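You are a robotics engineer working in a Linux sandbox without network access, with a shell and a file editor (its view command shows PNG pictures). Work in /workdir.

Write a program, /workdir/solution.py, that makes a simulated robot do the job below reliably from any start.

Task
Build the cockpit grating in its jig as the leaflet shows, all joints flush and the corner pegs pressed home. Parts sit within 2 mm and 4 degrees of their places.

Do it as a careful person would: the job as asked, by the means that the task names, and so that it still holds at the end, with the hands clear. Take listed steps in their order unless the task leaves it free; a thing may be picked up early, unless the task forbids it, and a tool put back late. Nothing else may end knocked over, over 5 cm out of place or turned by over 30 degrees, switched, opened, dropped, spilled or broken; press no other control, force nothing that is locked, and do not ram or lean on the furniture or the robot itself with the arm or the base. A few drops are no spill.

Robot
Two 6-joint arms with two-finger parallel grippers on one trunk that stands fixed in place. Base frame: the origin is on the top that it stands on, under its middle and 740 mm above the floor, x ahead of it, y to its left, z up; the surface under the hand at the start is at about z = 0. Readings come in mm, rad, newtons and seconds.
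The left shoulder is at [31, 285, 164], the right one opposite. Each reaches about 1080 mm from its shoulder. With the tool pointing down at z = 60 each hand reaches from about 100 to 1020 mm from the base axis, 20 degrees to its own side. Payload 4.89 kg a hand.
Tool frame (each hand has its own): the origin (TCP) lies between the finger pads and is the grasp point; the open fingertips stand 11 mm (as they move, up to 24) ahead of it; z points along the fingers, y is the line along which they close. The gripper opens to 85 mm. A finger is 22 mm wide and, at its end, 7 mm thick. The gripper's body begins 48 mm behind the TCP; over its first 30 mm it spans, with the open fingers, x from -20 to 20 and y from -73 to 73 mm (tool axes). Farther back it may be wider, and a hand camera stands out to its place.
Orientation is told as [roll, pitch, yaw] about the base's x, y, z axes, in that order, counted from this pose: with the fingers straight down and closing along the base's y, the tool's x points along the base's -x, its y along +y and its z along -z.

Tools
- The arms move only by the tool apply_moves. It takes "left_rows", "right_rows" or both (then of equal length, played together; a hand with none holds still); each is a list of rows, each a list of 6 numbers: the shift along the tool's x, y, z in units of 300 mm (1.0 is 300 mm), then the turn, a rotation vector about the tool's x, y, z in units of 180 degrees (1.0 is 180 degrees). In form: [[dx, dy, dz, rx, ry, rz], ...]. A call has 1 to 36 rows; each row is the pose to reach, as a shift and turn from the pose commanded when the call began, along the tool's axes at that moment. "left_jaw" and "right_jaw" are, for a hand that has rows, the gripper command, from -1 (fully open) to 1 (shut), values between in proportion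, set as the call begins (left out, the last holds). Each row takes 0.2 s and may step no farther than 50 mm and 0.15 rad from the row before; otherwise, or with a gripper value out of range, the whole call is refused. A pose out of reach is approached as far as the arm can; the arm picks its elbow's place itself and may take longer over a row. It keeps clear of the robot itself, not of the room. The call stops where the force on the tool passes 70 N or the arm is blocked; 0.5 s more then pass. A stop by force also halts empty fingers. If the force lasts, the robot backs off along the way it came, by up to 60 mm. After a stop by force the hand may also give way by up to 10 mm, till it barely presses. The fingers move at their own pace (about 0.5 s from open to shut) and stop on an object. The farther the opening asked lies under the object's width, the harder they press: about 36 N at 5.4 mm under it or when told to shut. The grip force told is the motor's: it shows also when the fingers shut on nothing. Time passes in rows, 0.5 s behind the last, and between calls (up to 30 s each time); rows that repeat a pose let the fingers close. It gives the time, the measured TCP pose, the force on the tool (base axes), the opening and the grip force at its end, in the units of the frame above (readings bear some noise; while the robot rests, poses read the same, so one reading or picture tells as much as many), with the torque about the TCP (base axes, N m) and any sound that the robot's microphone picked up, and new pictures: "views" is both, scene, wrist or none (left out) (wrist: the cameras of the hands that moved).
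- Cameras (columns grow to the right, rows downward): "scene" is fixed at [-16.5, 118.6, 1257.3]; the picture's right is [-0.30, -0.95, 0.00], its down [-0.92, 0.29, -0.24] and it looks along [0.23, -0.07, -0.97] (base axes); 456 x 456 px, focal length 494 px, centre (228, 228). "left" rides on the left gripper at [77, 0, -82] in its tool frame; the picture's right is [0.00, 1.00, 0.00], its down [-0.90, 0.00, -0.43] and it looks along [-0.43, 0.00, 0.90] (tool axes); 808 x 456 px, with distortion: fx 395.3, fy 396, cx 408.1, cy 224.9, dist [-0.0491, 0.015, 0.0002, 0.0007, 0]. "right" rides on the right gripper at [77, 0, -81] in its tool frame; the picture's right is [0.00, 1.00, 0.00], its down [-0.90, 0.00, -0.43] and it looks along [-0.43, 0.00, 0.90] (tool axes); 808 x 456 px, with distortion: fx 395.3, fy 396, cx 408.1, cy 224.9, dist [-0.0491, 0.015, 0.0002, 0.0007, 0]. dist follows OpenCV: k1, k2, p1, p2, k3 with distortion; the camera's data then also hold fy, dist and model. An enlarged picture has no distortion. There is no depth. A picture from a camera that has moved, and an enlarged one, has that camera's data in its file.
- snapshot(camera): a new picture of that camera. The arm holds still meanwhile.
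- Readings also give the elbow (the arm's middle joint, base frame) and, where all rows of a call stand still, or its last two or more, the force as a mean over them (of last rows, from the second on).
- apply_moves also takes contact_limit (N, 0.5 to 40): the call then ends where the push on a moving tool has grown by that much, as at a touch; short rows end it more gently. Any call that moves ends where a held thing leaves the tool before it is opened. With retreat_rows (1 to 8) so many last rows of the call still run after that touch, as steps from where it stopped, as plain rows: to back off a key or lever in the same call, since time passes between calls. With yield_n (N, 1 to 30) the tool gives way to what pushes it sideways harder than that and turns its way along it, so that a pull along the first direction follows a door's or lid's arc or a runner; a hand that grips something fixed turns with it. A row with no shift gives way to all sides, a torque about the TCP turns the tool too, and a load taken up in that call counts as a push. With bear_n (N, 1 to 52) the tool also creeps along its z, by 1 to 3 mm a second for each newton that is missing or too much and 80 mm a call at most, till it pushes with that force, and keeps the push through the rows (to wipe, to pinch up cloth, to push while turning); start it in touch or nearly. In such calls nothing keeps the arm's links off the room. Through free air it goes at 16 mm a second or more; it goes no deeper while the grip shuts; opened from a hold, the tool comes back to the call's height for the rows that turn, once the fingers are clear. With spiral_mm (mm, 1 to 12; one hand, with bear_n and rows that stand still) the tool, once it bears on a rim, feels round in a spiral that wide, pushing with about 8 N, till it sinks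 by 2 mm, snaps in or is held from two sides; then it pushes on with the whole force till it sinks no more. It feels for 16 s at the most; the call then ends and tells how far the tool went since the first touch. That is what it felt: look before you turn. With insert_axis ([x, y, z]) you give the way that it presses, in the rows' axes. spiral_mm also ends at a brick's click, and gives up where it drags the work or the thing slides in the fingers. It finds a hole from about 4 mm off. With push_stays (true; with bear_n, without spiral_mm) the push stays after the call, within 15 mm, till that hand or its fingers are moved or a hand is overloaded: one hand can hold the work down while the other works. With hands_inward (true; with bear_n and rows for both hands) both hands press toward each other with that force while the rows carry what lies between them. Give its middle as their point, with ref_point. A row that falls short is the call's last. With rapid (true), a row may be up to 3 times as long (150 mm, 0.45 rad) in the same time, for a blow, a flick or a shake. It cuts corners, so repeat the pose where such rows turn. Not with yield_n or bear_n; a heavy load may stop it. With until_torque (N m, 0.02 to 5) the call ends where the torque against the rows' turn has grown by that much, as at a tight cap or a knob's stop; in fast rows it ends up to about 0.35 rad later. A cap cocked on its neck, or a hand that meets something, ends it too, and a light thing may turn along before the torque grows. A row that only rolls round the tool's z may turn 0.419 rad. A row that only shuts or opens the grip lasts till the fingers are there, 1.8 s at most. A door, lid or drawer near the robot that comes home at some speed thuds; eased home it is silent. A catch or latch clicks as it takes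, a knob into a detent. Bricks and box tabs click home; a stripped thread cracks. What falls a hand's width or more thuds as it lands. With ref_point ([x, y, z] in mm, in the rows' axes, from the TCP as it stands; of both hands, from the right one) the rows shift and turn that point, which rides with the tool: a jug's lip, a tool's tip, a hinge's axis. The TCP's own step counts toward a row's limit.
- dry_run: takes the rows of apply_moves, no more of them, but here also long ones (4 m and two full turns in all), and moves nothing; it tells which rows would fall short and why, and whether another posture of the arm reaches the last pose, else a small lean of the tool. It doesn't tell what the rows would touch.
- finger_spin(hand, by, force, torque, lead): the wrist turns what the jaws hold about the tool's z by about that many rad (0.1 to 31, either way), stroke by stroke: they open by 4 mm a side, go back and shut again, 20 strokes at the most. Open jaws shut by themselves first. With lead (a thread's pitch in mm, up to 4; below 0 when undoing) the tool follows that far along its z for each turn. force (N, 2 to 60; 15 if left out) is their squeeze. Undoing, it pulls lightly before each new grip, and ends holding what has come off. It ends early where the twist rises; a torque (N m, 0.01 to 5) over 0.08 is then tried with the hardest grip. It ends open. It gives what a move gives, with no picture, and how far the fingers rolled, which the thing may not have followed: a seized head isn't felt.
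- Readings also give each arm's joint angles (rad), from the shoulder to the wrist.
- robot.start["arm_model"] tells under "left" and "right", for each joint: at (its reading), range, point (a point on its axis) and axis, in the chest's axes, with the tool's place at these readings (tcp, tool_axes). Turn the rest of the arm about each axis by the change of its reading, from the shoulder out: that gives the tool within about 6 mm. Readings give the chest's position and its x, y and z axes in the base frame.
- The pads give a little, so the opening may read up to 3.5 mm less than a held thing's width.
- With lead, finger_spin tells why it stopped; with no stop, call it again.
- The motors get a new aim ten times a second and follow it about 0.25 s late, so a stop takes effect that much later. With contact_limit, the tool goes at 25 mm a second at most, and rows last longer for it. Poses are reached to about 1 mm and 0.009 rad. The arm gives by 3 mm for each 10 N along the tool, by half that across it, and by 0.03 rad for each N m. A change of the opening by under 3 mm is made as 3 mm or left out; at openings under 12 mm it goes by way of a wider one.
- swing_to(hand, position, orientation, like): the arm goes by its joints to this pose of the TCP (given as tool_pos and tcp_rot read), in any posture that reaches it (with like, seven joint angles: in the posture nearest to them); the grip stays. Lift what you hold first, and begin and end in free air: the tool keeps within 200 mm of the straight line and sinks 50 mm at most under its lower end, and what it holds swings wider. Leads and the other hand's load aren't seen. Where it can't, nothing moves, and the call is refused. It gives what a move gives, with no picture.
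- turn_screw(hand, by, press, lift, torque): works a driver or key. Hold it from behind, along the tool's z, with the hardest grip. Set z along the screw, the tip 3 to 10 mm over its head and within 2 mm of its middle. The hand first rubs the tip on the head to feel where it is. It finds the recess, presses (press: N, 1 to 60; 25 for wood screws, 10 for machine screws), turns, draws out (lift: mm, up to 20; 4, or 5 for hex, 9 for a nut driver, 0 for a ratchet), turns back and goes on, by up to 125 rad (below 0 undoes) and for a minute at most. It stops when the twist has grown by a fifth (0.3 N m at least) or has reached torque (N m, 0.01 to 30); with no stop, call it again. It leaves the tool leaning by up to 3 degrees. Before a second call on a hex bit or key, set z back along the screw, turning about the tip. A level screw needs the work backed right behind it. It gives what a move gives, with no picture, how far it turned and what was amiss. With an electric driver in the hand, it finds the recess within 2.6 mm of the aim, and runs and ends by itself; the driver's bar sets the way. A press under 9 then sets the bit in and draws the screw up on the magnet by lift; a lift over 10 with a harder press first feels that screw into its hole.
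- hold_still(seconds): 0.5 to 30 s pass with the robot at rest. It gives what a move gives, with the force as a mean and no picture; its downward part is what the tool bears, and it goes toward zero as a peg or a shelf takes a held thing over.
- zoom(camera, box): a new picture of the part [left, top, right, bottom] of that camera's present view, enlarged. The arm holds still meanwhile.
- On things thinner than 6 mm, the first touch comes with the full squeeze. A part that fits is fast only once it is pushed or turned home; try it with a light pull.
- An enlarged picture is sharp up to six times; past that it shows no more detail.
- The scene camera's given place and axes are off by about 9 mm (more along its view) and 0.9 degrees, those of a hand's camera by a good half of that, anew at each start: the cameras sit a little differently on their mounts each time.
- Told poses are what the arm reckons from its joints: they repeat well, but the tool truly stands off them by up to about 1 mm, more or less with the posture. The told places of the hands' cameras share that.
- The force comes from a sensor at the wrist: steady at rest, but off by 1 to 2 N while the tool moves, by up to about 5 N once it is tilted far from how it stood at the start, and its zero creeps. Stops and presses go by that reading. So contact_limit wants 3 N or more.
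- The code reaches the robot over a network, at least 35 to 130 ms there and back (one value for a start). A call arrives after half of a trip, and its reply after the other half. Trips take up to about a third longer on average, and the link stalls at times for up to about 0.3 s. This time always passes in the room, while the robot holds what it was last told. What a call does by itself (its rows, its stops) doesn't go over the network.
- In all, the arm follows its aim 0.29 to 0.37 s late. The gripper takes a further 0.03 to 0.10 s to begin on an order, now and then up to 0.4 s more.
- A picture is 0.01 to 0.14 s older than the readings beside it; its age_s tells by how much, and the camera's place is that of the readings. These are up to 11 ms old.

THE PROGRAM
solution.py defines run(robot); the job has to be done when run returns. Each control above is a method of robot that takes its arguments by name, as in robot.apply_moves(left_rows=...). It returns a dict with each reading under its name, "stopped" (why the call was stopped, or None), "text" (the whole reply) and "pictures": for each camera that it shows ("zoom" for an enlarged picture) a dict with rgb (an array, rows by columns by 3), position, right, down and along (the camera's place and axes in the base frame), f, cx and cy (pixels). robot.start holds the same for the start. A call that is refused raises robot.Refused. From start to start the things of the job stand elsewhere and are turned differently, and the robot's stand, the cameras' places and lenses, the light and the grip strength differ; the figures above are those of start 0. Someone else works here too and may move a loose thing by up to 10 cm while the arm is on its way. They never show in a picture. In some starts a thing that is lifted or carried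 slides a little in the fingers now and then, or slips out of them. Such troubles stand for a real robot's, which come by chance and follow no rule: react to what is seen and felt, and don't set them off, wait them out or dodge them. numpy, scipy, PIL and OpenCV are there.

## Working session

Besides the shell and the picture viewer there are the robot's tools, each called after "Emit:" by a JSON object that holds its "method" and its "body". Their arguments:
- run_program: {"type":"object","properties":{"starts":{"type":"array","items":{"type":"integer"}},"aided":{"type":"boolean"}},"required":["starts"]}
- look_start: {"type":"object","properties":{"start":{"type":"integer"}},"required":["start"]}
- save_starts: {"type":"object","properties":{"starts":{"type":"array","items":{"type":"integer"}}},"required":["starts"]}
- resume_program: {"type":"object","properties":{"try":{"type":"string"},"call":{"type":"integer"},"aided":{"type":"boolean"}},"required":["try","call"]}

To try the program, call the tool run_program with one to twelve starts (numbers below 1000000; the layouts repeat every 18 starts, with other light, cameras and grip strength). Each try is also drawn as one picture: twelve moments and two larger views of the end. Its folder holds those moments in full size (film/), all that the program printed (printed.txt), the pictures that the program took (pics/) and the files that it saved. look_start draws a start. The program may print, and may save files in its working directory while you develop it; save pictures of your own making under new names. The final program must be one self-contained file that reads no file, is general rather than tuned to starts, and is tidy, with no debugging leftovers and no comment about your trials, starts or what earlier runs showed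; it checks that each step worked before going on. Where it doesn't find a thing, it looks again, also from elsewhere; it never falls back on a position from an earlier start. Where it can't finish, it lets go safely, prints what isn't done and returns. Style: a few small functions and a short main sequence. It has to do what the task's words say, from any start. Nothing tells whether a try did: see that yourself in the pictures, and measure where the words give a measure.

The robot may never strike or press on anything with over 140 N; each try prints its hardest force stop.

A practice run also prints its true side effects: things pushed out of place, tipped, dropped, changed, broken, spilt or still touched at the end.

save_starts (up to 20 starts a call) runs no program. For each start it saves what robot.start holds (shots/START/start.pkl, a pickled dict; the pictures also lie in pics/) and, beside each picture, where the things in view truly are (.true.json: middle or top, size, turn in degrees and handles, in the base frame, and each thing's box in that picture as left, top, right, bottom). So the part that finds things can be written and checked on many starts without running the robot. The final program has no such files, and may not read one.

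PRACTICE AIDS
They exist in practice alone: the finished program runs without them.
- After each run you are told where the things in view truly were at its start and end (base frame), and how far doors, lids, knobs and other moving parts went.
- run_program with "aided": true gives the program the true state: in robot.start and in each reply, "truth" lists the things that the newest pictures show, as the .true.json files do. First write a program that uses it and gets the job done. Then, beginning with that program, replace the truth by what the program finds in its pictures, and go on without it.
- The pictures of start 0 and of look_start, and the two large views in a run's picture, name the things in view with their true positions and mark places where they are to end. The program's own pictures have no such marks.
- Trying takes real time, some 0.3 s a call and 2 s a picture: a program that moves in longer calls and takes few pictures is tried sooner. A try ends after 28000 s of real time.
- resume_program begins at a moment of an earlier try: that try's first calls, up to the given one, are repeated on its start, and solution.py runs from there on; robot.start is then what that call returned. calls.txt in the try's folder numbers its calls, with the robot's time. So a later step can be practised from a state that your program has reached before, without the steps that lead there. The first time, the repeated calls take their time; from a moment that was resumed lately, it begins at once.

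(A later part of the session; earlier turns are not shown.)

```bash
cd /workdir && wc -l src/*.py && cat mk.sh sm.sh ed.py
```

```text
  128 src/a_head.py
  243 src/b_see.py
  162 src/c_arm.py
  189 src/d_set.py
   27 src/dev.py
  151 src/e_plan.py
  129 src/f_take.py
  139 src/g_job.py
    8 src/x_res.py
 1176 total
#!/bin/bash
# mk.sh [extra files]: solution.py = src/[a-m]_*.py + extras ; mk.sh -f : final (no #D lines, no extras)
cd /workdir
if [ "$1" = "-f" ]; then cat src/[a-m]_*.py | grep -v '#D$' > solution.py
else cat src/[a-m]_*.py "$@" > solution.py; fi
python3 -m py_compile solution.py
#!/bin/bash
# sm.sh RUN : summary of each start's dbg
for d in /workdir/runs/$(printf %03d $1)_start*; do echo "== ${d##*/} $(grep -h '^cal left' $d/dbg.txt | sed 's/.*\] \[/[/' | cut -c1-18) $(tail -2 $d/printed.txt | head -1 | cut -c1-110)"
awk '/^(long|short|ash|corner)/{part=$1" "$2; n++} /TROUBLE|spare|meet/{print "  #" n, part, substr($0,1,100)}' $d/dbg.txt | sed 's/ \[.time.*//' | cut -c1-125; done
def sub(f, *pairs):
    s = open('/workdir/src/' + f).read()
    for a, b in pairs:
        assert s.count(a) == 1, (f, a, s.count(a))
        s = s.replace(a, b)
    open('/workdir/src/' + f, 'w').write(s)
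```

```bash
cd /workdir && cat src/a_head.py src/c_arm.py
```

```text
"""Builds the cockpit grating in its jig.

Poses are 4 x 4 matrices in mm. A hand's frame has its origin at the TCP, z up the fingers and
x away from the camera. A part's frame has its origin under its middle and x along it. The jig's
frame lies on the middle of its plate, with x along the long parts.
"""
from collections import namedtuple
from contextlib import suppress
from functools import partial
from itertools import chain

import cv2
import numpy as np
from numpy.linalg import inv, norm
from scipy.optimize import least_squares
from scipy.spatial.transform import Rotation


class Trouble(Exception):
    """A step did not work, but may the next time."""


class Failure(Exception):
    """The job can't be finished."""


# ---------------------------------------------------------------- geometry

def frame(x=0.0, y=0.0, z=0.0, roll=0.0, pitch=0.0, yaw=0.0):
    pose = np.eye(4)
    pose[:3, :3] = Rotation.from_euler("xyz", [roll, pitch, yaw]).as_matrix()
    pose[:3, 3] = x, y, z
    return pose


def numbers(pose):
    """The arguments of frame() that give this pose."""
    return np.r_[pose[:3, 3], Rotation.from_matrix(pose[:3, :3]).as_euler("xyz")]


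ACROSS = np.pi / 2
FLIP = frame(yaw=np.pi)


def carry(pose, points):
    return np.asarray(points, float) @ pose[:3, :3].T + pose[:3, 3]


def above(pose, height):
    return frame(z=height) @ pose


def apart(one, other):
    """The distance between two poses, seen from above."""
    return norm((one - other)[:2, 3])


def gap(one, other):
    """About how far two poses differ, a turn counting as at 100 mm from their origins."""
    return norm((one - other)[:3] * [70, 70, 70, 1])


def box(x, y, length, width, low, high, chamfer=0.0):
    """The corners of a box whose top edges are chamfered."""
    return np.array([(x + a * (length / 2 - c), y + b * (width / 2 - c), z)
                     for z, c in ((low, 0), (high - chamfer, 0), (high, chamfer))
                     for a in (-1, 1) for b in (-1, 1)], float)


def long_shape(width):
    teeth = [box(x, 0, 21.4, width, 10, 20, 0.8) for x in range(-100, 101, 40)]
    return [box(0, 0, 278, width, 0, 10)] + teeth


def short_shape(width):
    teeth = [box(x, 0, 21.4, width, 0, 10) for x in range(-60, 61, 40)]
    return [box(0, 0, 198, width, 10, 20)] + teeth


def peg_shape():
    turn = np.linspace(0, 2 * np.pi, 24, endpoint=False)
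    return [np.array([(r * np.cos(a), r * np.sin(a), z)
                      for z, r in ((0, 4), (1, 5), (31, 5), (32, 4)) for a in turn])]


# ---------------------------------------------------------------- the kit

# roll: the quarter turns by which a part lies on the wrong face
Kind = namedtuple("Kind", "name colour length width height shape roll", defaults=[0])
LONG_RAIL = Kind("long frame rail", "mahogany", 278, 28, 20, long_shape(28))
LONG_BATTEN = Kind("long batten", "teak", 278, 18, 20, long_shape(18))
SHORT_RAIL = Kind("short frame rail", "mahogany", 198, 28, 20, short_shape(28))
SHORT_BATTEN = Kind("short batten", "teak", 198, 18, 20, short_shape(18))
ASH_BATTEN = Kind("ash batten", "ash", 198, 18, 20, short_shape(18))
PEG = Kind("corner peg", "ash", 10, 10, 32, peg_shape())
LYING_PEG = Kind(PEG.name, "ash", 32, 10, 10, [carry(frame(-16, 0, 5, pitch=ACROSS), *PEG.shape)], 1)

PLATE_TOP, GRATING_TOP = 15.0, 35.0
JIG = Kind("jig", "white", 309, 229, 2 * PLATE_TOP,
           [box(a * 100, b * y, 18, size, 0, 6.7, 1.5) for a in (-1, 1) for b in (-1, 1)
            for y, size in ((20, 21.25), (60, 21.25), (105.6, 12.4))]
           + [box(a * 145.6, 0, 12.4, 198, 0, 7, 2) for a in (-1, 1)])

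# log(red / green) and log(green / blue), counted from those of the mat
COLOURS = {"mat": (0.0, 0.0), "white": (0.32, -0.20), "ash": (0.41, 0.04),
           "teak": (0.69, 0.37), "mahogany": (0.86, -0.05)}

LEAFLET = ([(LONG_RAIL, frame(0, y)) for y in (-85, 85)]
           + [(LONG_BATTEN, frame(0, y)) for y in (-40, 0, 40)]
           + [(SHORT_RAIL, frame(x, yaw=ACROSS)) for x in (125, -125)]
           + [(SHORT_BATTEN, frame(x, yaw=ACROSS)) for x in (80, 0, -80)]
           + [(ASH_BATTEN, frame(x, yaw=ACROSS)) for x in (40, -40)]
           + [(PEG, frame(x, y, 2)) for x in (125, -125) for y in (-85, 85)])


def rolled(kind, quarters):
    """A kind as it lies after so many quarter turns about its length."""
    if quarters % 4 == 0 or kind is LYING_PEG:
        return kind
    width, height = (kind.height, kind.width) if quarters % 2 else (kind.width, kind.height)
    turn = frame(z=height / 2, roll=quarters * np.pi / 2) @ frame(z=-kind.height / 2)
    return kind._replace(width=width, height=height, roll=(kind.roll + quarters) % 4,
                         shape=[carry(turn, corners) for corners in kind.shape])


def heights(kind, pose):
    """The heights of all corners of a part."""
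    return carry(pose, np.concatenate(kind.shape))[:, 2]


# ---------------------------------------------------------------- moving

DOWN = 0.44  # the hand's pitch at which its camera looks straight down
TCP = np.zeros(3)
CAMERA = np.array([-77.0, 0.0, 82.0])
WRIST_OFFSET = 133.0  # how far the wrist stands beside the plane of the arm
NEAREST, FARTHEST = 270.0, 880.0  # from its own base that an upright hand can work
ROOMY = 480.0  # the x up to which a raised hand is clear of the leaflet
WIDE = 85.0


def reach_of_tips(opening):
    """How far the fingertips stand ahead of the TCP."""
    return float(np.interp(opening, [0, 20, 30, 40, 60, 85], [24.1, 24.1, 23.6, 22.6, 19, 10.8]))


def camera_at(x, y, z, pitch=DOWN, yaw=0.0):
    """The pose of a hand whose camera is at this place."""
    return frame(x, y, z, 0, pitch, yaw) @ frame(*-CAMERA)


class Arm:
    def __init__(self, bench, robot, name):
        self.bench, self.robot, self.name = bench, robot, name
        self.base = np.array(robot.start["arm_model"][name]["point"][0][:2])
        self.side = np.sign(self.base[1])
        self.read(robot.start)
        self.aim, self.parking = self.pose, frame(-230, self.side * 780, 480, yaw=self.side)
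        self.mount_error, self.mat_tint, self.jig, self.plan = np.eye(4), None, None, None
        self.text = ''  #D

    def read(self, reply):
        self.pose = frame(*reply[self.name + "_tool_pos"], *reply[self.name + "_tcp_rot"])
        self.opening = reply[self.name + "_grip_width"]
        self.force = np.array(reply[self.name + "_contact_force"])  #D

    def unwound(self, pose):
        """A pose's numbers, with the yaw counted within the range of the wrist."""
        *rest, yaw = numbers(pose)
        x, y = pose[:2, 3] - self.base
        heading = np.arctan2(y, x) + self.side * np.arcsin(min(1, WRIST_OFFSET / np.hypot(x, y)))
        return np.r_[rest, heading + (yaw - heading + np.pi) % (2 * np.pi) - np.pi]

    def path(self, goals, pivot, step, turn):
        """Poses a row apart, from the present aim through the goals. The pivot, a point in the
        hand's frame, goes straight."""
        knots = [np.r_[carry(pose, pivot), self.unwound(pose)[3:]] for pose in (self.aim, *goals)]
        poses = []
        for here, goal in zip(knots, knots[1:]):
            count = int(max(norm((goal - here)[:3]) / step, norm((goal - here)[3:]) / turn)) + 1
            poses += [frame(*p) @ inv(frame(*pivot)) for p in np.linspace(here, goal, count + 1)[1:]]
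        return poses

    def rows(self, poses):
        """The poses as rows: shifts and turns from the present aim, along the tool's axes."""
        rows = [np.zeros(6)]
        for step in inv(self.aim) @ poses:
            turn = Rotation.from_matrix(step[:3, :3]).as_rotvec() / np.pi
            if norm(turn - rows[-1][3:]) > 1:  # past half a turn
                turn *= 1 - 2 / norm(turn)
            rows.append(np.r_[step[:3, 3] / 300, turn])
        return {self.name + "_rows": (np.array(rows[1:]) * [-1, 1, -1, -1, 1, -1]).tolist()}

    def reaches(self, *goals, pivot=TCP):
        """Whether the arm could go through these goals."""
        try:
            reply = self.robot.dry_run(**self.rows(self.path(goals, pivot, 400, 0.8)))
        except self.robot.Refused as refusal:
            P("refused", refusal)  #D
            return False
        if "every row is in reach" not in reply["text"]: P("  dry", self.name, reply["text"][27:150])  #D
        return "every row is in reach" in reply["text"]

    def play(self, poses, **options):
        """One call of rows. Gives why it was stopped, or None."""
        try:
            reply = self.robot.apply_moves(**self.rows(poses), **options)
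        except self.robot.Refused as refusal:
            raise Trouble(f"a move was refused: {refusal}") from refusal
        self.read(reply)
        self.text = reply["text"]  #D
        lag = numbers(inv(poses[-1]) @ self.pose)
        self.aim = poses[-1] @ frame(*lag / 4) if norm(lag) < 2.5 else self.pose
        if reply["stopped"]:
            self.aim = self.pose
        return reply["stopped"]

    def go(self, *goals, pivot=TCP, step=45, opening=None):
        """Goes through the goals in free air, and sets the fingers as it begins."""
        goals = goals or [self.aim]
        jaw = {} if opening is None else {self.name + "_jaw": max(-1.0, 1 - opening / 42.6)}
        poses, setbacks = list(goals), 0
        while poses:
            poses = self.path(poses, pivot, step, 0.11)
            leg, poses = poses[:24], poses[24:]
            stopped = self.play(leg if poses else leg + leg[-1:] * 2, **jaw)
            misses = [gap(self.pose, pose) for pose in leg]
            if stopped or misses[-1] > 5:
                P(" held", self.pose, leg[-1], [l[:150] for l in self.text.split("\n") if not l.startswith(("left_", "right_", "time", "chest"))])  #D
                setbacks += 1  # the arm may lag behind, or fall short of a row on the way
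                poses = (leg[np.argmin(misses) + 1:] or leg[-1:]) + poses
            if stopped or setbacks > 6:
                raise Trouble(f"the {self.name} arm was held up: {stopped or 'out of reach'}")

    def trim(self, goal):
        """Goes to a goal as closely as the arm's steps allow."""
        self.go(goal)
        for _ in range(3):
            off = self.unwound(goal) - self.unwound(self.pose)
            off *= np.abs(off) > [0.6, 0.6, 0.7, 0.006, 0.006, 0.005]
            if not off.any():
                break
            self.go(frame(*numbers(self.aim) + off))

    def sink(self, depth, force=5):
        """Goes straight down till it touches. Gives whether it did."""
        poses = self.path([above(self.aim, -depth)], TCP, max(4, depth / 30), 0.11)
        return bool(self.play(poses + poses[-1:] * 2, contact_limit=force))

    def bear(self, force, rows=10, **options):
        """Presses straight down with this force."""
        down = self.aim[2, :3] * [1, -1, 1]
        return self.play([self.aim] * rows, bear_n=force, insert_axis=down.tolist(), **options)

    def way_to(self, goal):
        """Goals that take the empty hand up, between its base and the leaflet, to a goal."""
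        ends = [self.unwound(frame(min(0, ROOMY - pose[0, 3]), 0, max(0, 200 - pose[2, 3])) @ pose)
                for pose in (self.aim, goal)]
        knots = np.linspace(*ends, 2 + int(apart(self.aim, goal) / 150))
        for knot in knots[1:-1]:
            room = (NEAREST + 60) ** 2 - (knot[1] - self.base[1]) ** 2
            knot[0] = max(knot[0], self.base[0] + np.sqrt(room)) if room > 0 else knot[0]
        return [frame(*knot) for knot in knots] + [goal]

    def travel(self, goal, opening=WIDE):
        """Takes the empty hand to a goal. The fingers move only once they are clear of things."""
        if self.pose[2, 3] < 100:
            self.go(above(self.aim, 100 - self.pose[2, 3]))
        self.go(*self.way_to(goal), opening=opening)

    def parked(self):
        return apart(self.aim, self.parking) < 10

    def park(self):
        if not self.parked():
            self.travel(self.parking)

    def suits(self, pose):
        return NEAREST < norm(self.base - pose[:2, 3]) < FARTHEST

    def look(self):
        return View(self, self.robot.snapshot(camera=self.name)["pictures"][self.name])

    def look_from(self, poses):
        """A view from the first of these poses that is in reach and clear of the leaflet."""
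        for pose in poses:
            if self.bench.has_room(pose, 30) and self.reaches(*self.way_to(pose)):
                self.travel(pose)
                return self.look()
        raise Trouble(f"the {self.name} hand can't get there to look")
```

```bash
cd /workdir && cat src/d_set.py
```

```text
# ---------------------------------------------------------------- getting to know the bench

LANES = np.arange(-800, 800, 5)  # the y of the strips in which the bench is mapped


class Bench:
    """The two arms, the latest pictures of the whole bench, and what is built so far."""

    def __init__(self, robot):
        self.arms = [Arm(self, robot, name) for name in ("left", "right")]
        self.built, self.views, self.surveys = [], [], 0
        self.hints, self.last_seen, self.tried = {}, [], []
        self.backdrop = np.full(LANES.shape, np.inf)

    def other(self, arm):
        return self.arms[arm is self.arms[0]]

    def use(self, arm):
        """Gives an arm the bench to itself."""
        self.other(arm).park()
        return arm

    def map_backdrop(self):
        """Finds where big things, the leaflet above all, begin behind the jig."""
        x = self.arms[0].jig[0, 3] + 140
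        bare = np.fmax.reduce([mat_map([view], x, 400) for view in self.views])
        big = cv2.morphologyEx(np.uint8(bare < 0.5), cv2.MORPH_OPEN, np.ones((11, 11)))
        self.backdrop = x + 5 * np.argmax(np.c_[big, np.ones(len(LANES))], axis=1)

    def foot(self, y, reach):
        """The least x at which the backdrop begins within a reach of this y."""
        return self.backdrop[np.abs(LANES - y) <= reach].min(initial=np.inf)

    def has_room(self, hand, margin=0):
        """Whether a hand at this pose is clear of the leaflet, which leans back from its foot."""
        balls = carry(hand, [(0, 0, -15), (0, 0, 50), CAMERA, (0, 0, 160)])
        return all(z - radius > 270 or x + radius < self.foot(y, radius) + z / 2
                   for (x, y, z), radius in zip(balls, np.array([18, 52, 38, 58]) + margin))

    def survey(self):
        """Takes new pictures of the whole bench, from other places than the last time."""
        inward, lean = [(0, 0), (170, 0.1), (80, -0.08)][self.surveys % 3]
        self.views, self.hints, self.surveys = [], {}, self.surveys + 1
        for arm in self.arms:
            self.use(arm)
            views = [arm.look_from(camera_at(x + out, arm.side * (y - inward), 430, pitch + lean)
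                                   for out in (0, 50, 100))
                     for x, y, pitch in ((450, 200, 0.15), (290, 200, DOWN),
                                         (290, 600, DOWN), (450, 600, 0.15))]
            arm.mat_tint = mat_tint(views)
            self.views += views

    def spots(self, kind):
        """Where to look for a part of a kind: first where the last survey shows one."""
        for again in (False, True, True):
            if again:
                self.survey()
            if kind.name not in self.hints:
                self.hints[kind.name] = likely(self.views, kind)
            P(" hints", kind.name, *[h[:2, 3].round() for h in self.hints[kind.name]])  #D
            while self.hints.get(kind.name):
                yield self.hints[kind.name].pop(0)


def mat_map(views, x, length):
    """How like the bare mat each of the lanes looks, at every 5 mm from an x on."""
    return plan_view(views, "mat", frame(x, LANES[0]), (length // 5, len(LANES)), 5)


def mat_tint(views):
    """The commonest tint among the greenish ones."""
    tints = np.concatenate([view.tint[::4, ::4][view.light[::4, ::4] > 40] for view in views])
    return np.median(tints[(tints[:, 0] < np.percentile(tints[:, 0], 40)) & (tints[:, 1] > 0)], 0)


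def sight_jig(arm, guess, height):
    """Views of the jig from all round, each with the jig's pose as that view has it."""
    x, y = guess[:2, 3]
    spread = np.array([5, 5, 5, 0.01, 0.01, 0.02])
    for yaw, pitch, back, z in ((0, DOWN, -30, 340), (1.57, 0.1, 100, 260), (0, -0.3, 210, 200),
                                (-1.57, 0.1, 100, 260)):
        view = arm.look_from(camera_at(x - back * np.cos(a), y - back * np.sin(a), z + height, pitch, a)
                             for a in yaw - np.sign(yaw or arm.side) * np.array([0, 0.4, 0.8]))
        best = max((fit([view], JIG, frame(dx, dy) @ guess, spread, (14, 10, 6, 3, 2, 2), "dark")
                    for dx in (0, -10, 10) for dy in (0, -10, 10)), key=quality)
        P("  jig", quality(best), len(best.errors), inv(guess) @ best.pose)  #D
        if quality(best) > 0.55 and len(best.errors) > 80:
            yield view, best.pose


def calibrate(arm, sights):
    """Finds the jig, and how the camera truly sits on the hand. Gives whether the views agree."""
    def poses(v):
        return frame(*v[:6]), frame(*v[6:9], yaw=v[9])

    def disagreement(v):
        error, jig = poses(v)
        offs = [numbers(inv(jig) @ view.told @ error @ inv(view.camera) @ pose)
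                for view, pose in sights]
        return np.r_[(np.array(offs) * [1, 1, 1, 150, 150, 300]).ravel(), v[8] - PLATE_TOP]

    result = least_squares(disagreement, np.r_[np.zeros(6), numbers(sights[0][1])[[0, 1, 2, 5]]])
    P('cal', arm.name, len(sights), result.x[:3].round(1), result.x[6:].round(2), np.abs(result.fun).max().round(2))  #D
    if np.abs(result.fun).max() < 1.5:
        arm.mount_error, arm.jig = poses(result.x)
    return arm.jig is not None


def find_jig(bench, arm):
    """Lets an arm learn where the jig stands. The jig's x runs toward the robot's left."""
    for spot in bench.spots(JIG):
        guess = above(spot if spot[1, 0] > 0 else spot @ FLIP, PLATE_TOP)
        for height in (0, 40):
            sights = list(sight_jig(bench.use(arm), guess, height))
            if len(sights) >= 3 and calibrate(arm, sights):
                bench.hints[JIG.name] = [above(arm.jig, -PLATE_TOP)]
                return
    raise Failure("the jig is not to be found")


# ---------------------------------------------------------------- finding a part

ON_THE_MAT = np.array([4, 4, 1.5, 0, 0, 0.06])
FROM_ABOVE = [(0, lean) for lean in (0, 0.15, -0.15, 0.3, -0.3, 0.45, 0.6)]

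Sight = namedtuple("Sight", "view kind pose")


def look_at(arm, spot, leans, distance):
    """A view of a spot from the first of these leans (about x and y) that the arm reaches."""
    return arm.look_from(frame(*spot[:2, 3], 0, *lean) @ camera_at(15, 0, distance)
                         for lean in leans)


def on_the_mat(pose):
    return pose[2, 3] == 0


def over_the_jig(arm, points, margin=0.0):
    offsets = np.abs(carry(inv(arm.jig), points)[..., :2]) - margin
    return (offsets < [JIG.length / 2, JIG.width / 2]).all(axis=-1)


def settled(match):
    """A fit's pose without its roll, and exactly on the mat where it lies there."""
    middle = frame(z=match.kind.height / 2)
    x, y, z, _, pitch, yaw = numbers(match.pose @ middle)
    if heights(match.kind, match.pose).max() < match.kind.height + 6:
        return frame(x, y, yaw=yaw)
    return frame(x, y, z, 0, pitch, yaw) @ inv(middle)


def examine(arm, kind, spot):
    """Looks for the part nearest to a spot from above, and then from its side, which shows on
    which face it lies and how high."""
    top = look_at(arm, spot, FROM_ABOVE, 400)
    guesses = [pose for z in (0, 18, GRATING_TOP)
               for pose in search([top], kind, frame(*spot[:2, 3], z), (260, 260))]
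    guesses.sort(key=lambda pose: apart(pose, spot) - 150 * over_the_jig(arm, pose[:3, 3])
                 + 100 * sum(apart(pose, grip) < 25 for grip in arm.bench.tried))
    first = next((guess for guess in guesses if quality(identify([top], kind, guess)) > 0.6), None)
    if first is None:
        P(" nothing at", spot, top.no)  #D
        raise Trouble("nothing like it lies there")
    axis = np.array([1, 0]) if kind is LYING_PEG else first[:2, 0]
    away = np.sign((first - arm.jig)[:2, 3] @ [axis[1], -axis[0]])  # lest the jig hide it
    side = look_at(arm, first, [0.55 * way * axis + [0, lean] for lean in (0, 0.2, -0.2, 0.4)
                                for way in (away, -away)], 350)
    best = max((identify([top, side], kind, guess) for guess in guesses if apart(guess, first) < 40),
               key=quality)
    P(" examine", top.no, best.kind.roll, best.pose, quality(best), agrees(best))  #D
    pose = settled(best)
    afloat = not on_the_mat(pose) and heights(best.kind, pose).max() < PLATE_TOP + 8
    if afloat or not agrees(best) or quality(best) < 0.62:
        raise Trouble("something else lies there")
    return Sight(top, best.kind, pose)


def locate(bench, kind):
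    """Finds a part of a kind: where one was last seen, if so, or else anywhere on the bench."""
    for spot in chain(bench.last_seen, bench.spots(kind)):
        for arm in sorted(bench.arms, key=lambda arm: norm(arm.base - spot[:2, 3])):
            with suppress(Trouble):
                sight = examine(bench.use(arm), kind, spot)
                bench.last_seen = [sight.pose]
                return sight
    raise Failure(f"no further {kind.name} is to be seen")
```

```bash
cd /workdir && cat src/e_plan.py src/f_take.py
```

```text
# ---------------------------------------------------------------- choosing how to carry a part

CARRY_HEIGHT = 55.0  # of a carried part's underside

# a part's pose where it lay, in the hand, and where it is to go
Plan = namedtuple("Plan", "arm kind part held slot")


def is_long(kind):
    return kind.length == LONG_RAIL.length


def is_short(kind):
    return kind.length == SHORT_RAIL.length


def hold(kind, lean, ahead, clear, yaw=0.0):
    """A part's pose in a hand that leans. The fingers' lowest edge stands clear above the
    part's underside, and has the part's middle ahead of it."""
    edge = frame(11 * np.sign(lean), 0, -reach_of_tips(kind.width), pitch=-lean)
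    return edge @ frame(ahead, 0, -clear, yaw=yaw)


def holds(kind):
    """Holds to build a part in: one of its ends is in the camera's view, and the fingers stay
    above the bars that it is to cross. A part on the wrong face leaves room for the other hand."""
    if kind is PEG:
        return [hold(kind, 0, 0, kind.height - 9)]
    if kind is LYING_PEG:
        return [hold(kind, 0, 11, 0.7)]
    clear = kind.height - (15 if is_long(kind) else 6)
    return [hold(kind, 0, kind.length / 2 - end, clear)
            for end in ((68, 39) if kind.roll else (68, 39, kind.length - 38, 13))]


def loose_holds(kind):
    """Holds that only serve to take a part out of an awkward place."""
    leans, farthest = (0, 0.4, 0.8), kind.length // 2 - 39
    if kind is LYING_PEG:
        return [hold(kind, lean, ahead, 0.7, yaw) for lean in leans for ahead in (0, 8, -8)
                for yaw in np.radians(range(-60, 91, 30))]
    return [hold(kind, lean, ahead, 5) for lean in leans for ahead in range(-farthest, farthest + 1, 40)]


def span(plan):
    """The room that the part takes between the fingers."""
    return np.ptp(carry(plan.held, np.concatenate(plan.kind.shape))[:, 1])


def finger_points(plan):
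    """Points of the fingers as they stand open round the part."""
    opening = span(plan) + 8
    sections = [(z, 11, 8) for z in range(0, 26, 5)] + [(32, 13, 13), (39, 20, 22), (48, 20, 32)]
    return carry(plan.part @ inv(plan.held),
                 [(x * half, side * (opening / 2 + y * thick), z - reach_of_tips(opening))
                  for z, half, thick in sections
                  for x in (-1, -0.5, 0, 0.5, 1) for y in (0, 0.5, 1) for side in (-1, 1)])


def settings(arm, kind, place):
    """The poses to which an arm may bring a part: to its place in the jig, any way round, or,
    if it is on the wrong face, beside the jig and half tipped over to meet the other hand."""
    slot = arm.jig @ place
    if not kind.roll:
        return [slot @ frame(yaw=turns * ACROSS) for turns in range(0, 4, 1 if kind is PEG else 2)]
    x, y = arm.jig[:2, 3]
    way = arm.side if arm.side * y < 30 else -arm.side
    meeting = frame(x, y + 240 * way, 90, roll=-arm.side * np.pi / 4)
    if kind is LYING_PEG:
        return [meeting @ frame(yaw=-arm.side * ACROSS)] if arm.bench.other(arm).suits(slot) else []
    return [meeting @ turn for turn, quarters in ((np.eye(4), -arm.side), (FLIP, arm.side))
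            if (kind.roll + quarters) % 4 != 2]


def route(plan, start):
    """The hand's poses that carry the part from a start to over its slot. It turns only abreast
    of the jig, midway between the robot and the leaflet, with a bar level or else the hand upright."""
    ends = [above(pose, max(15, CARRY_HEIGHT - heights(plan.kind, pose).min()))
            for pose in (start, plan.slot)]
    lean = 0 if plan.kind is LYING_PEG else -numbers(plan.held)[4]
    hands = [pose @ inv(plan.held) for pose in ends]
    abreast = [frame(plan.arm.jig[0, 3], pose[1, 3], max(end[2, 3] for end in ends),
                     0, lean, numbers(hand)[5]) @ frame(*-plan.held[:3, 3])
               for pose, hand in zip(ends, hands)]
    return [hands[0], *abreast, hands[1]]


def feasible(plan):
    """Whether the fingers keep clear of the jig, the hand of the leaflet, and the arm gets there."""
    arm, grip, points = plan.arm, plan.part @ inv(plan.held), finger_points(plan)
    in_the_jig = any(over_the_jig(arm, points[points[:, 2] < top], margin).any()
                     for top, margin in ((PLATE_TOP + 8, 0.5), (GRATING_TOP, -15)))
    return (not (on_the_mat(plan.part) and in_the_jig) and arm.bench.has_room(grip)
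            and arm.bench.use(arm).reaches(*arm.way_to(grip)))


def aimed(plan, slots, start, *first):
    """The plan with the slot that the hand turns least for, of those in reach, or None."""
    def turn(slot):
        here, there = (plan.arm.unwound(pose @ inv(plan.held)) for pose in (start, slot))
        return abs(there[5] - here[5])

    for slot in sorted(slots, key=turn):
        plan = plan._replace(slot=slot)
        if plan.arm.reaches(*first, *route(plan, start), slot @ inv(plan.held), pivot=plan.held[:3, 3]):
            return plan
    return None


def choose(sight, get_holds, get_slots, tolerance):
    """The best plan that can be carried out, or None. It grips where the fingers have room, and
    away from the grips that were tried before."""
    view, bench = sight.view, sight.view.arm.bench
    taken = (view.likeness("mat") < 0.5) & ~view.cover(sight.pose, sight.kind.shape) & view.clear("mat")
    taken = np.float32(taken & on_the_mat(sight.pose))

    def doubt(plan):
        points, grip = finger_points(plan), plan.part @ inv(plan.held)
        points = points[points[:, 2] < points[:, 2].min() + 20] * [1, 1, 0] + [0, 0, 10]
        return (20 * sample(taken, view.pixels(np.eye(4), points)).mean()
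                + 3 * sum(gap(grip, other) < 20 for other in bench.tried))

    def effort(plan):
        x, _, _, _, lean, skew = np.abs(numbers(inv(plan.held)))
        yaw = plan.arm.unwound(plan.part @ inv(plan.held))[5]
        return x / 40 + 2 * lean + np.sin(2 * skew) ** 2 + abs(yaw) / 10 + plan.arm.parked() / 2

    ways = (sight.kind, sight.pose), (rolled(sight.kind, 2 * sight.kind.roll), sight.pose @ FLIP)
    plans = [Plan(arm, kind, part, held, None) for arm in bench.arms
             for kind, part in ways for held in get_holds(kind)]
    for plan in sorted(plans, key=lambda plan: doubt(plan) + effort(plan)):
        grip, slots = plan.part @ inv(plan.held), get_slots(plan.arm, plan.kind)
        if slots and doubt(plan) < tolerance and feasible(plan):
            if plan := aimed(plan, slots, plan.part, *plan.arm.way_to(grip)):
                P(" plan", plan.arm.name, plan.part, numbers(inv(plan.held))[[0, 4, 5]].round(1), "doubt", doubt(plan), "slot", plan.slot @ inv(plan.held))  #D
                bench.tried.append(grip)
                return plan
    return None


def spare_places(bench):
    """Places in the free lanes next to the jig on either side, the more central one first."""
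    bench.survey()
    x, y = bench.arms[0].jig[:2, 3]
    clear = (mat_map(bench.views, x - 150, 300) > 0.5).mean(axis=1) > 0.95
    lanes = LANES[np.convolve(clear, np.ones(17), "same") == 17]
    sides = lanes[lanes < y - 210][-1:], lanes[lanes > y + 210][:1]
    P(" spare", sides)  #D
    return [frame(x, lane) for lane in sorted(np.concatenate(sides), key=abs)]


# ---------------------------------------------------------------- taking and carrying a part

IN_THE_HAND = np.array([5, 1.5, 1, 0.005, 0.015, 0.008])
END_ON = np.array([1.5, 1.2, 1.5, 0.005, 0.02, 0])


def close_on(plan):
    """Shuts the fingers, and checks that the part is between them."""
    arm = plan.arm
    arm.plan = plan
    arm.go(opening=0)
    arm.go()
    P(" grip", arm.opening, arm.force)  #D
    if not plan.kind.width - 3.5 < arm.opening < span(plan) + 1.2:
        let_go(arm)
        raise Trouble("the fingers did not close on it")
    return plan


def take(plan):
    """Grips the part. Gives the plan with the part's pose and hold as they came out."""
    arm, kind, part = plan.arm, plan.kind, plan.part
    arm.travel(above(part @ inv(plan.held), 45), span(plan) + (8 if on_the_mat(part) else 14))
    match = fit([arm.look()], kind, part, ON_THE_MAT, (12, 6, 3, 2))
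    P(" hover", inv(part) @ match.pose, quality(match), agrees(match), len(LOG) - 1)  #D
    if agrees(match):
        part = above(match.pose, part[2, 3] - match.pose[2, 3])
    elif on_the_mat(part):
        raise Trouble("it is no longer where it was seen")
    grip = part @ inv(plan.held)
    arm.trim(above(grip, 18))
    arm.sink(arm.pose[2, 3] - grip[2, 3], 6)
    held = inv(arm.pose) @ part
    P(" sunk", inv(plan.held) @ held)  #D
    edge = carry(inv(held), [(x, 0, -reach_of_tips(kind.width)) for x in (-11, 11)])[:, 2].min()
    if edge > (3 if kind is LYING_PEG else kind.height - 4):
        raise Trouble("the fingers find no room beside it")
    held = frame(held[0, 3], 0, held[2, 3], *numbers(plan.held)[3:])
    return close_on(plan._replace(part=arm.pose @ held, held=held))


def haul(plan):
    arm = plan.arm.bench.use(plan.arm)
    arm.go(*route(plan, arm.aim @ plan.held), pivot=plan.held[:3, 3], step=35)


def holding(arm):
    return arm.plan is not None and arm.opening > 5


def seen_hold(plan):
    """Looks how the part now sits in the hand."""
    arm, kind = plan.arm, plan.kind
    view = arm.look()
    if not holding(arm):
        raise Trouble("it has slipped out of the fingers")
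    match = fit([view], kind, arm.pose @ plan.held, END_ON if kind is PEG else IN_THE_HAND,
                (12, 5, 3, 2) if kind.name == PEG.name else (30, 12, 5, 3, 2))
    P(" inhand", inv(arm.pose @ plan.held) @ match.pose, quality(match), agrees(match), len(match.errors), view.no)  #D
    return inv(arm.pose) @ match.pose if quality(match) > 0.4 else plan.held


def let_go(arm):
    """Opens the fingers and draws them off. The part is to be looked for where it was held."""
    plan, arm.plan = arm.plan, None
    arm.bench.last_seen = [arm.pose @ plan.held]
    arm.go(opening=(arm.opening if arm.opening > 5 else span(plan)) + 8)
    arm.go(arm.aim @ frame(z=45))


def set_down(plan):
    """Carries the part to a slot on the mat and leaves it there."""
    haul(plan)
    plan.arm.go(above(plan.slot @ inv(plan.held), 15))
    plan.arm.sink(20)
    let_go(plan.arm)


def put_back(arm):
    """Empties a hand: a part that it still holds goes back to where it lay, or else straight down."""
    if holding(arm) and not holding(arm.bench.other(arm)):
        try:
            set_down(arm.plan._replace(slot=arm.plan.part))
        except Trouble:
            if holding(arm):
                arm.sink(160)
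    if arm.plan:
        let_go(arm)


def shift(bench, sight):
    """Takes a part from where it lies awkwardly to a free place beside the jig."""
    for place in spare_places(bench):
        if plan := choose(sight, loose_holds, lambda *_: [place, place @ FLIP], np.inf):
            return set_down(take(plan))
    raise Trouble("neither arm reaches it")


def from_the_other_side(plan):
    """The kind and pose of a part that is held out half tipped over, as the other hand has them."""
    middle = plan.arm.pose @ seen_hold(plan) @ frame(z=plan.kind.height / 2)
    if plan.kind is LYING_PEG:
        kind, turn = PEG, frame(pitch=ACROSS) @ frame(yaw=plan.arm.side * ACROSS)
    else:
        quarters = int(np.sign(numbers(middle)[3]))
        kind, turn = rolled(plan.kind, quarters), frame(roll=-quarters * ACROSS) @ FLIP
    return rolled(kind, 2 * kind.roll), middle @ turn @ frame(z=-kind.height / 2)


def hand_over(plan, place):
    """Passes a part to the other hand, which grips it at right angles and so turns it by a
    quarter. Gives that hand's plan."""
    giver, taker = plan.arm, plan.arm.bench.other(plan.arm)
    haul(plan)
    kind, part = from_the_other_side(plan)
    held = holds(kind)[is_short(kind)]
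    grip = taker.jig @ inv(giver.jig) @ part @ inv(held)
    taker.travel(grip @ frame(z=60), kind.width + 16)
    taker.trim(grip)
    P(" meet", giver.pose, taker.pose, taker.force)  #D
    below = frame(*grip[:2, 3], yaw=numbers(grip)[5])
    taken = close_on(Plan(taker, kind, below, held, None))
    let_go(giver)
    giver.park()
    if plan := aimed(taken, settings(taker, kind, place), taker.aim @ held):
        return plan
    raise Trouble("the other arm does not reach its place")
```

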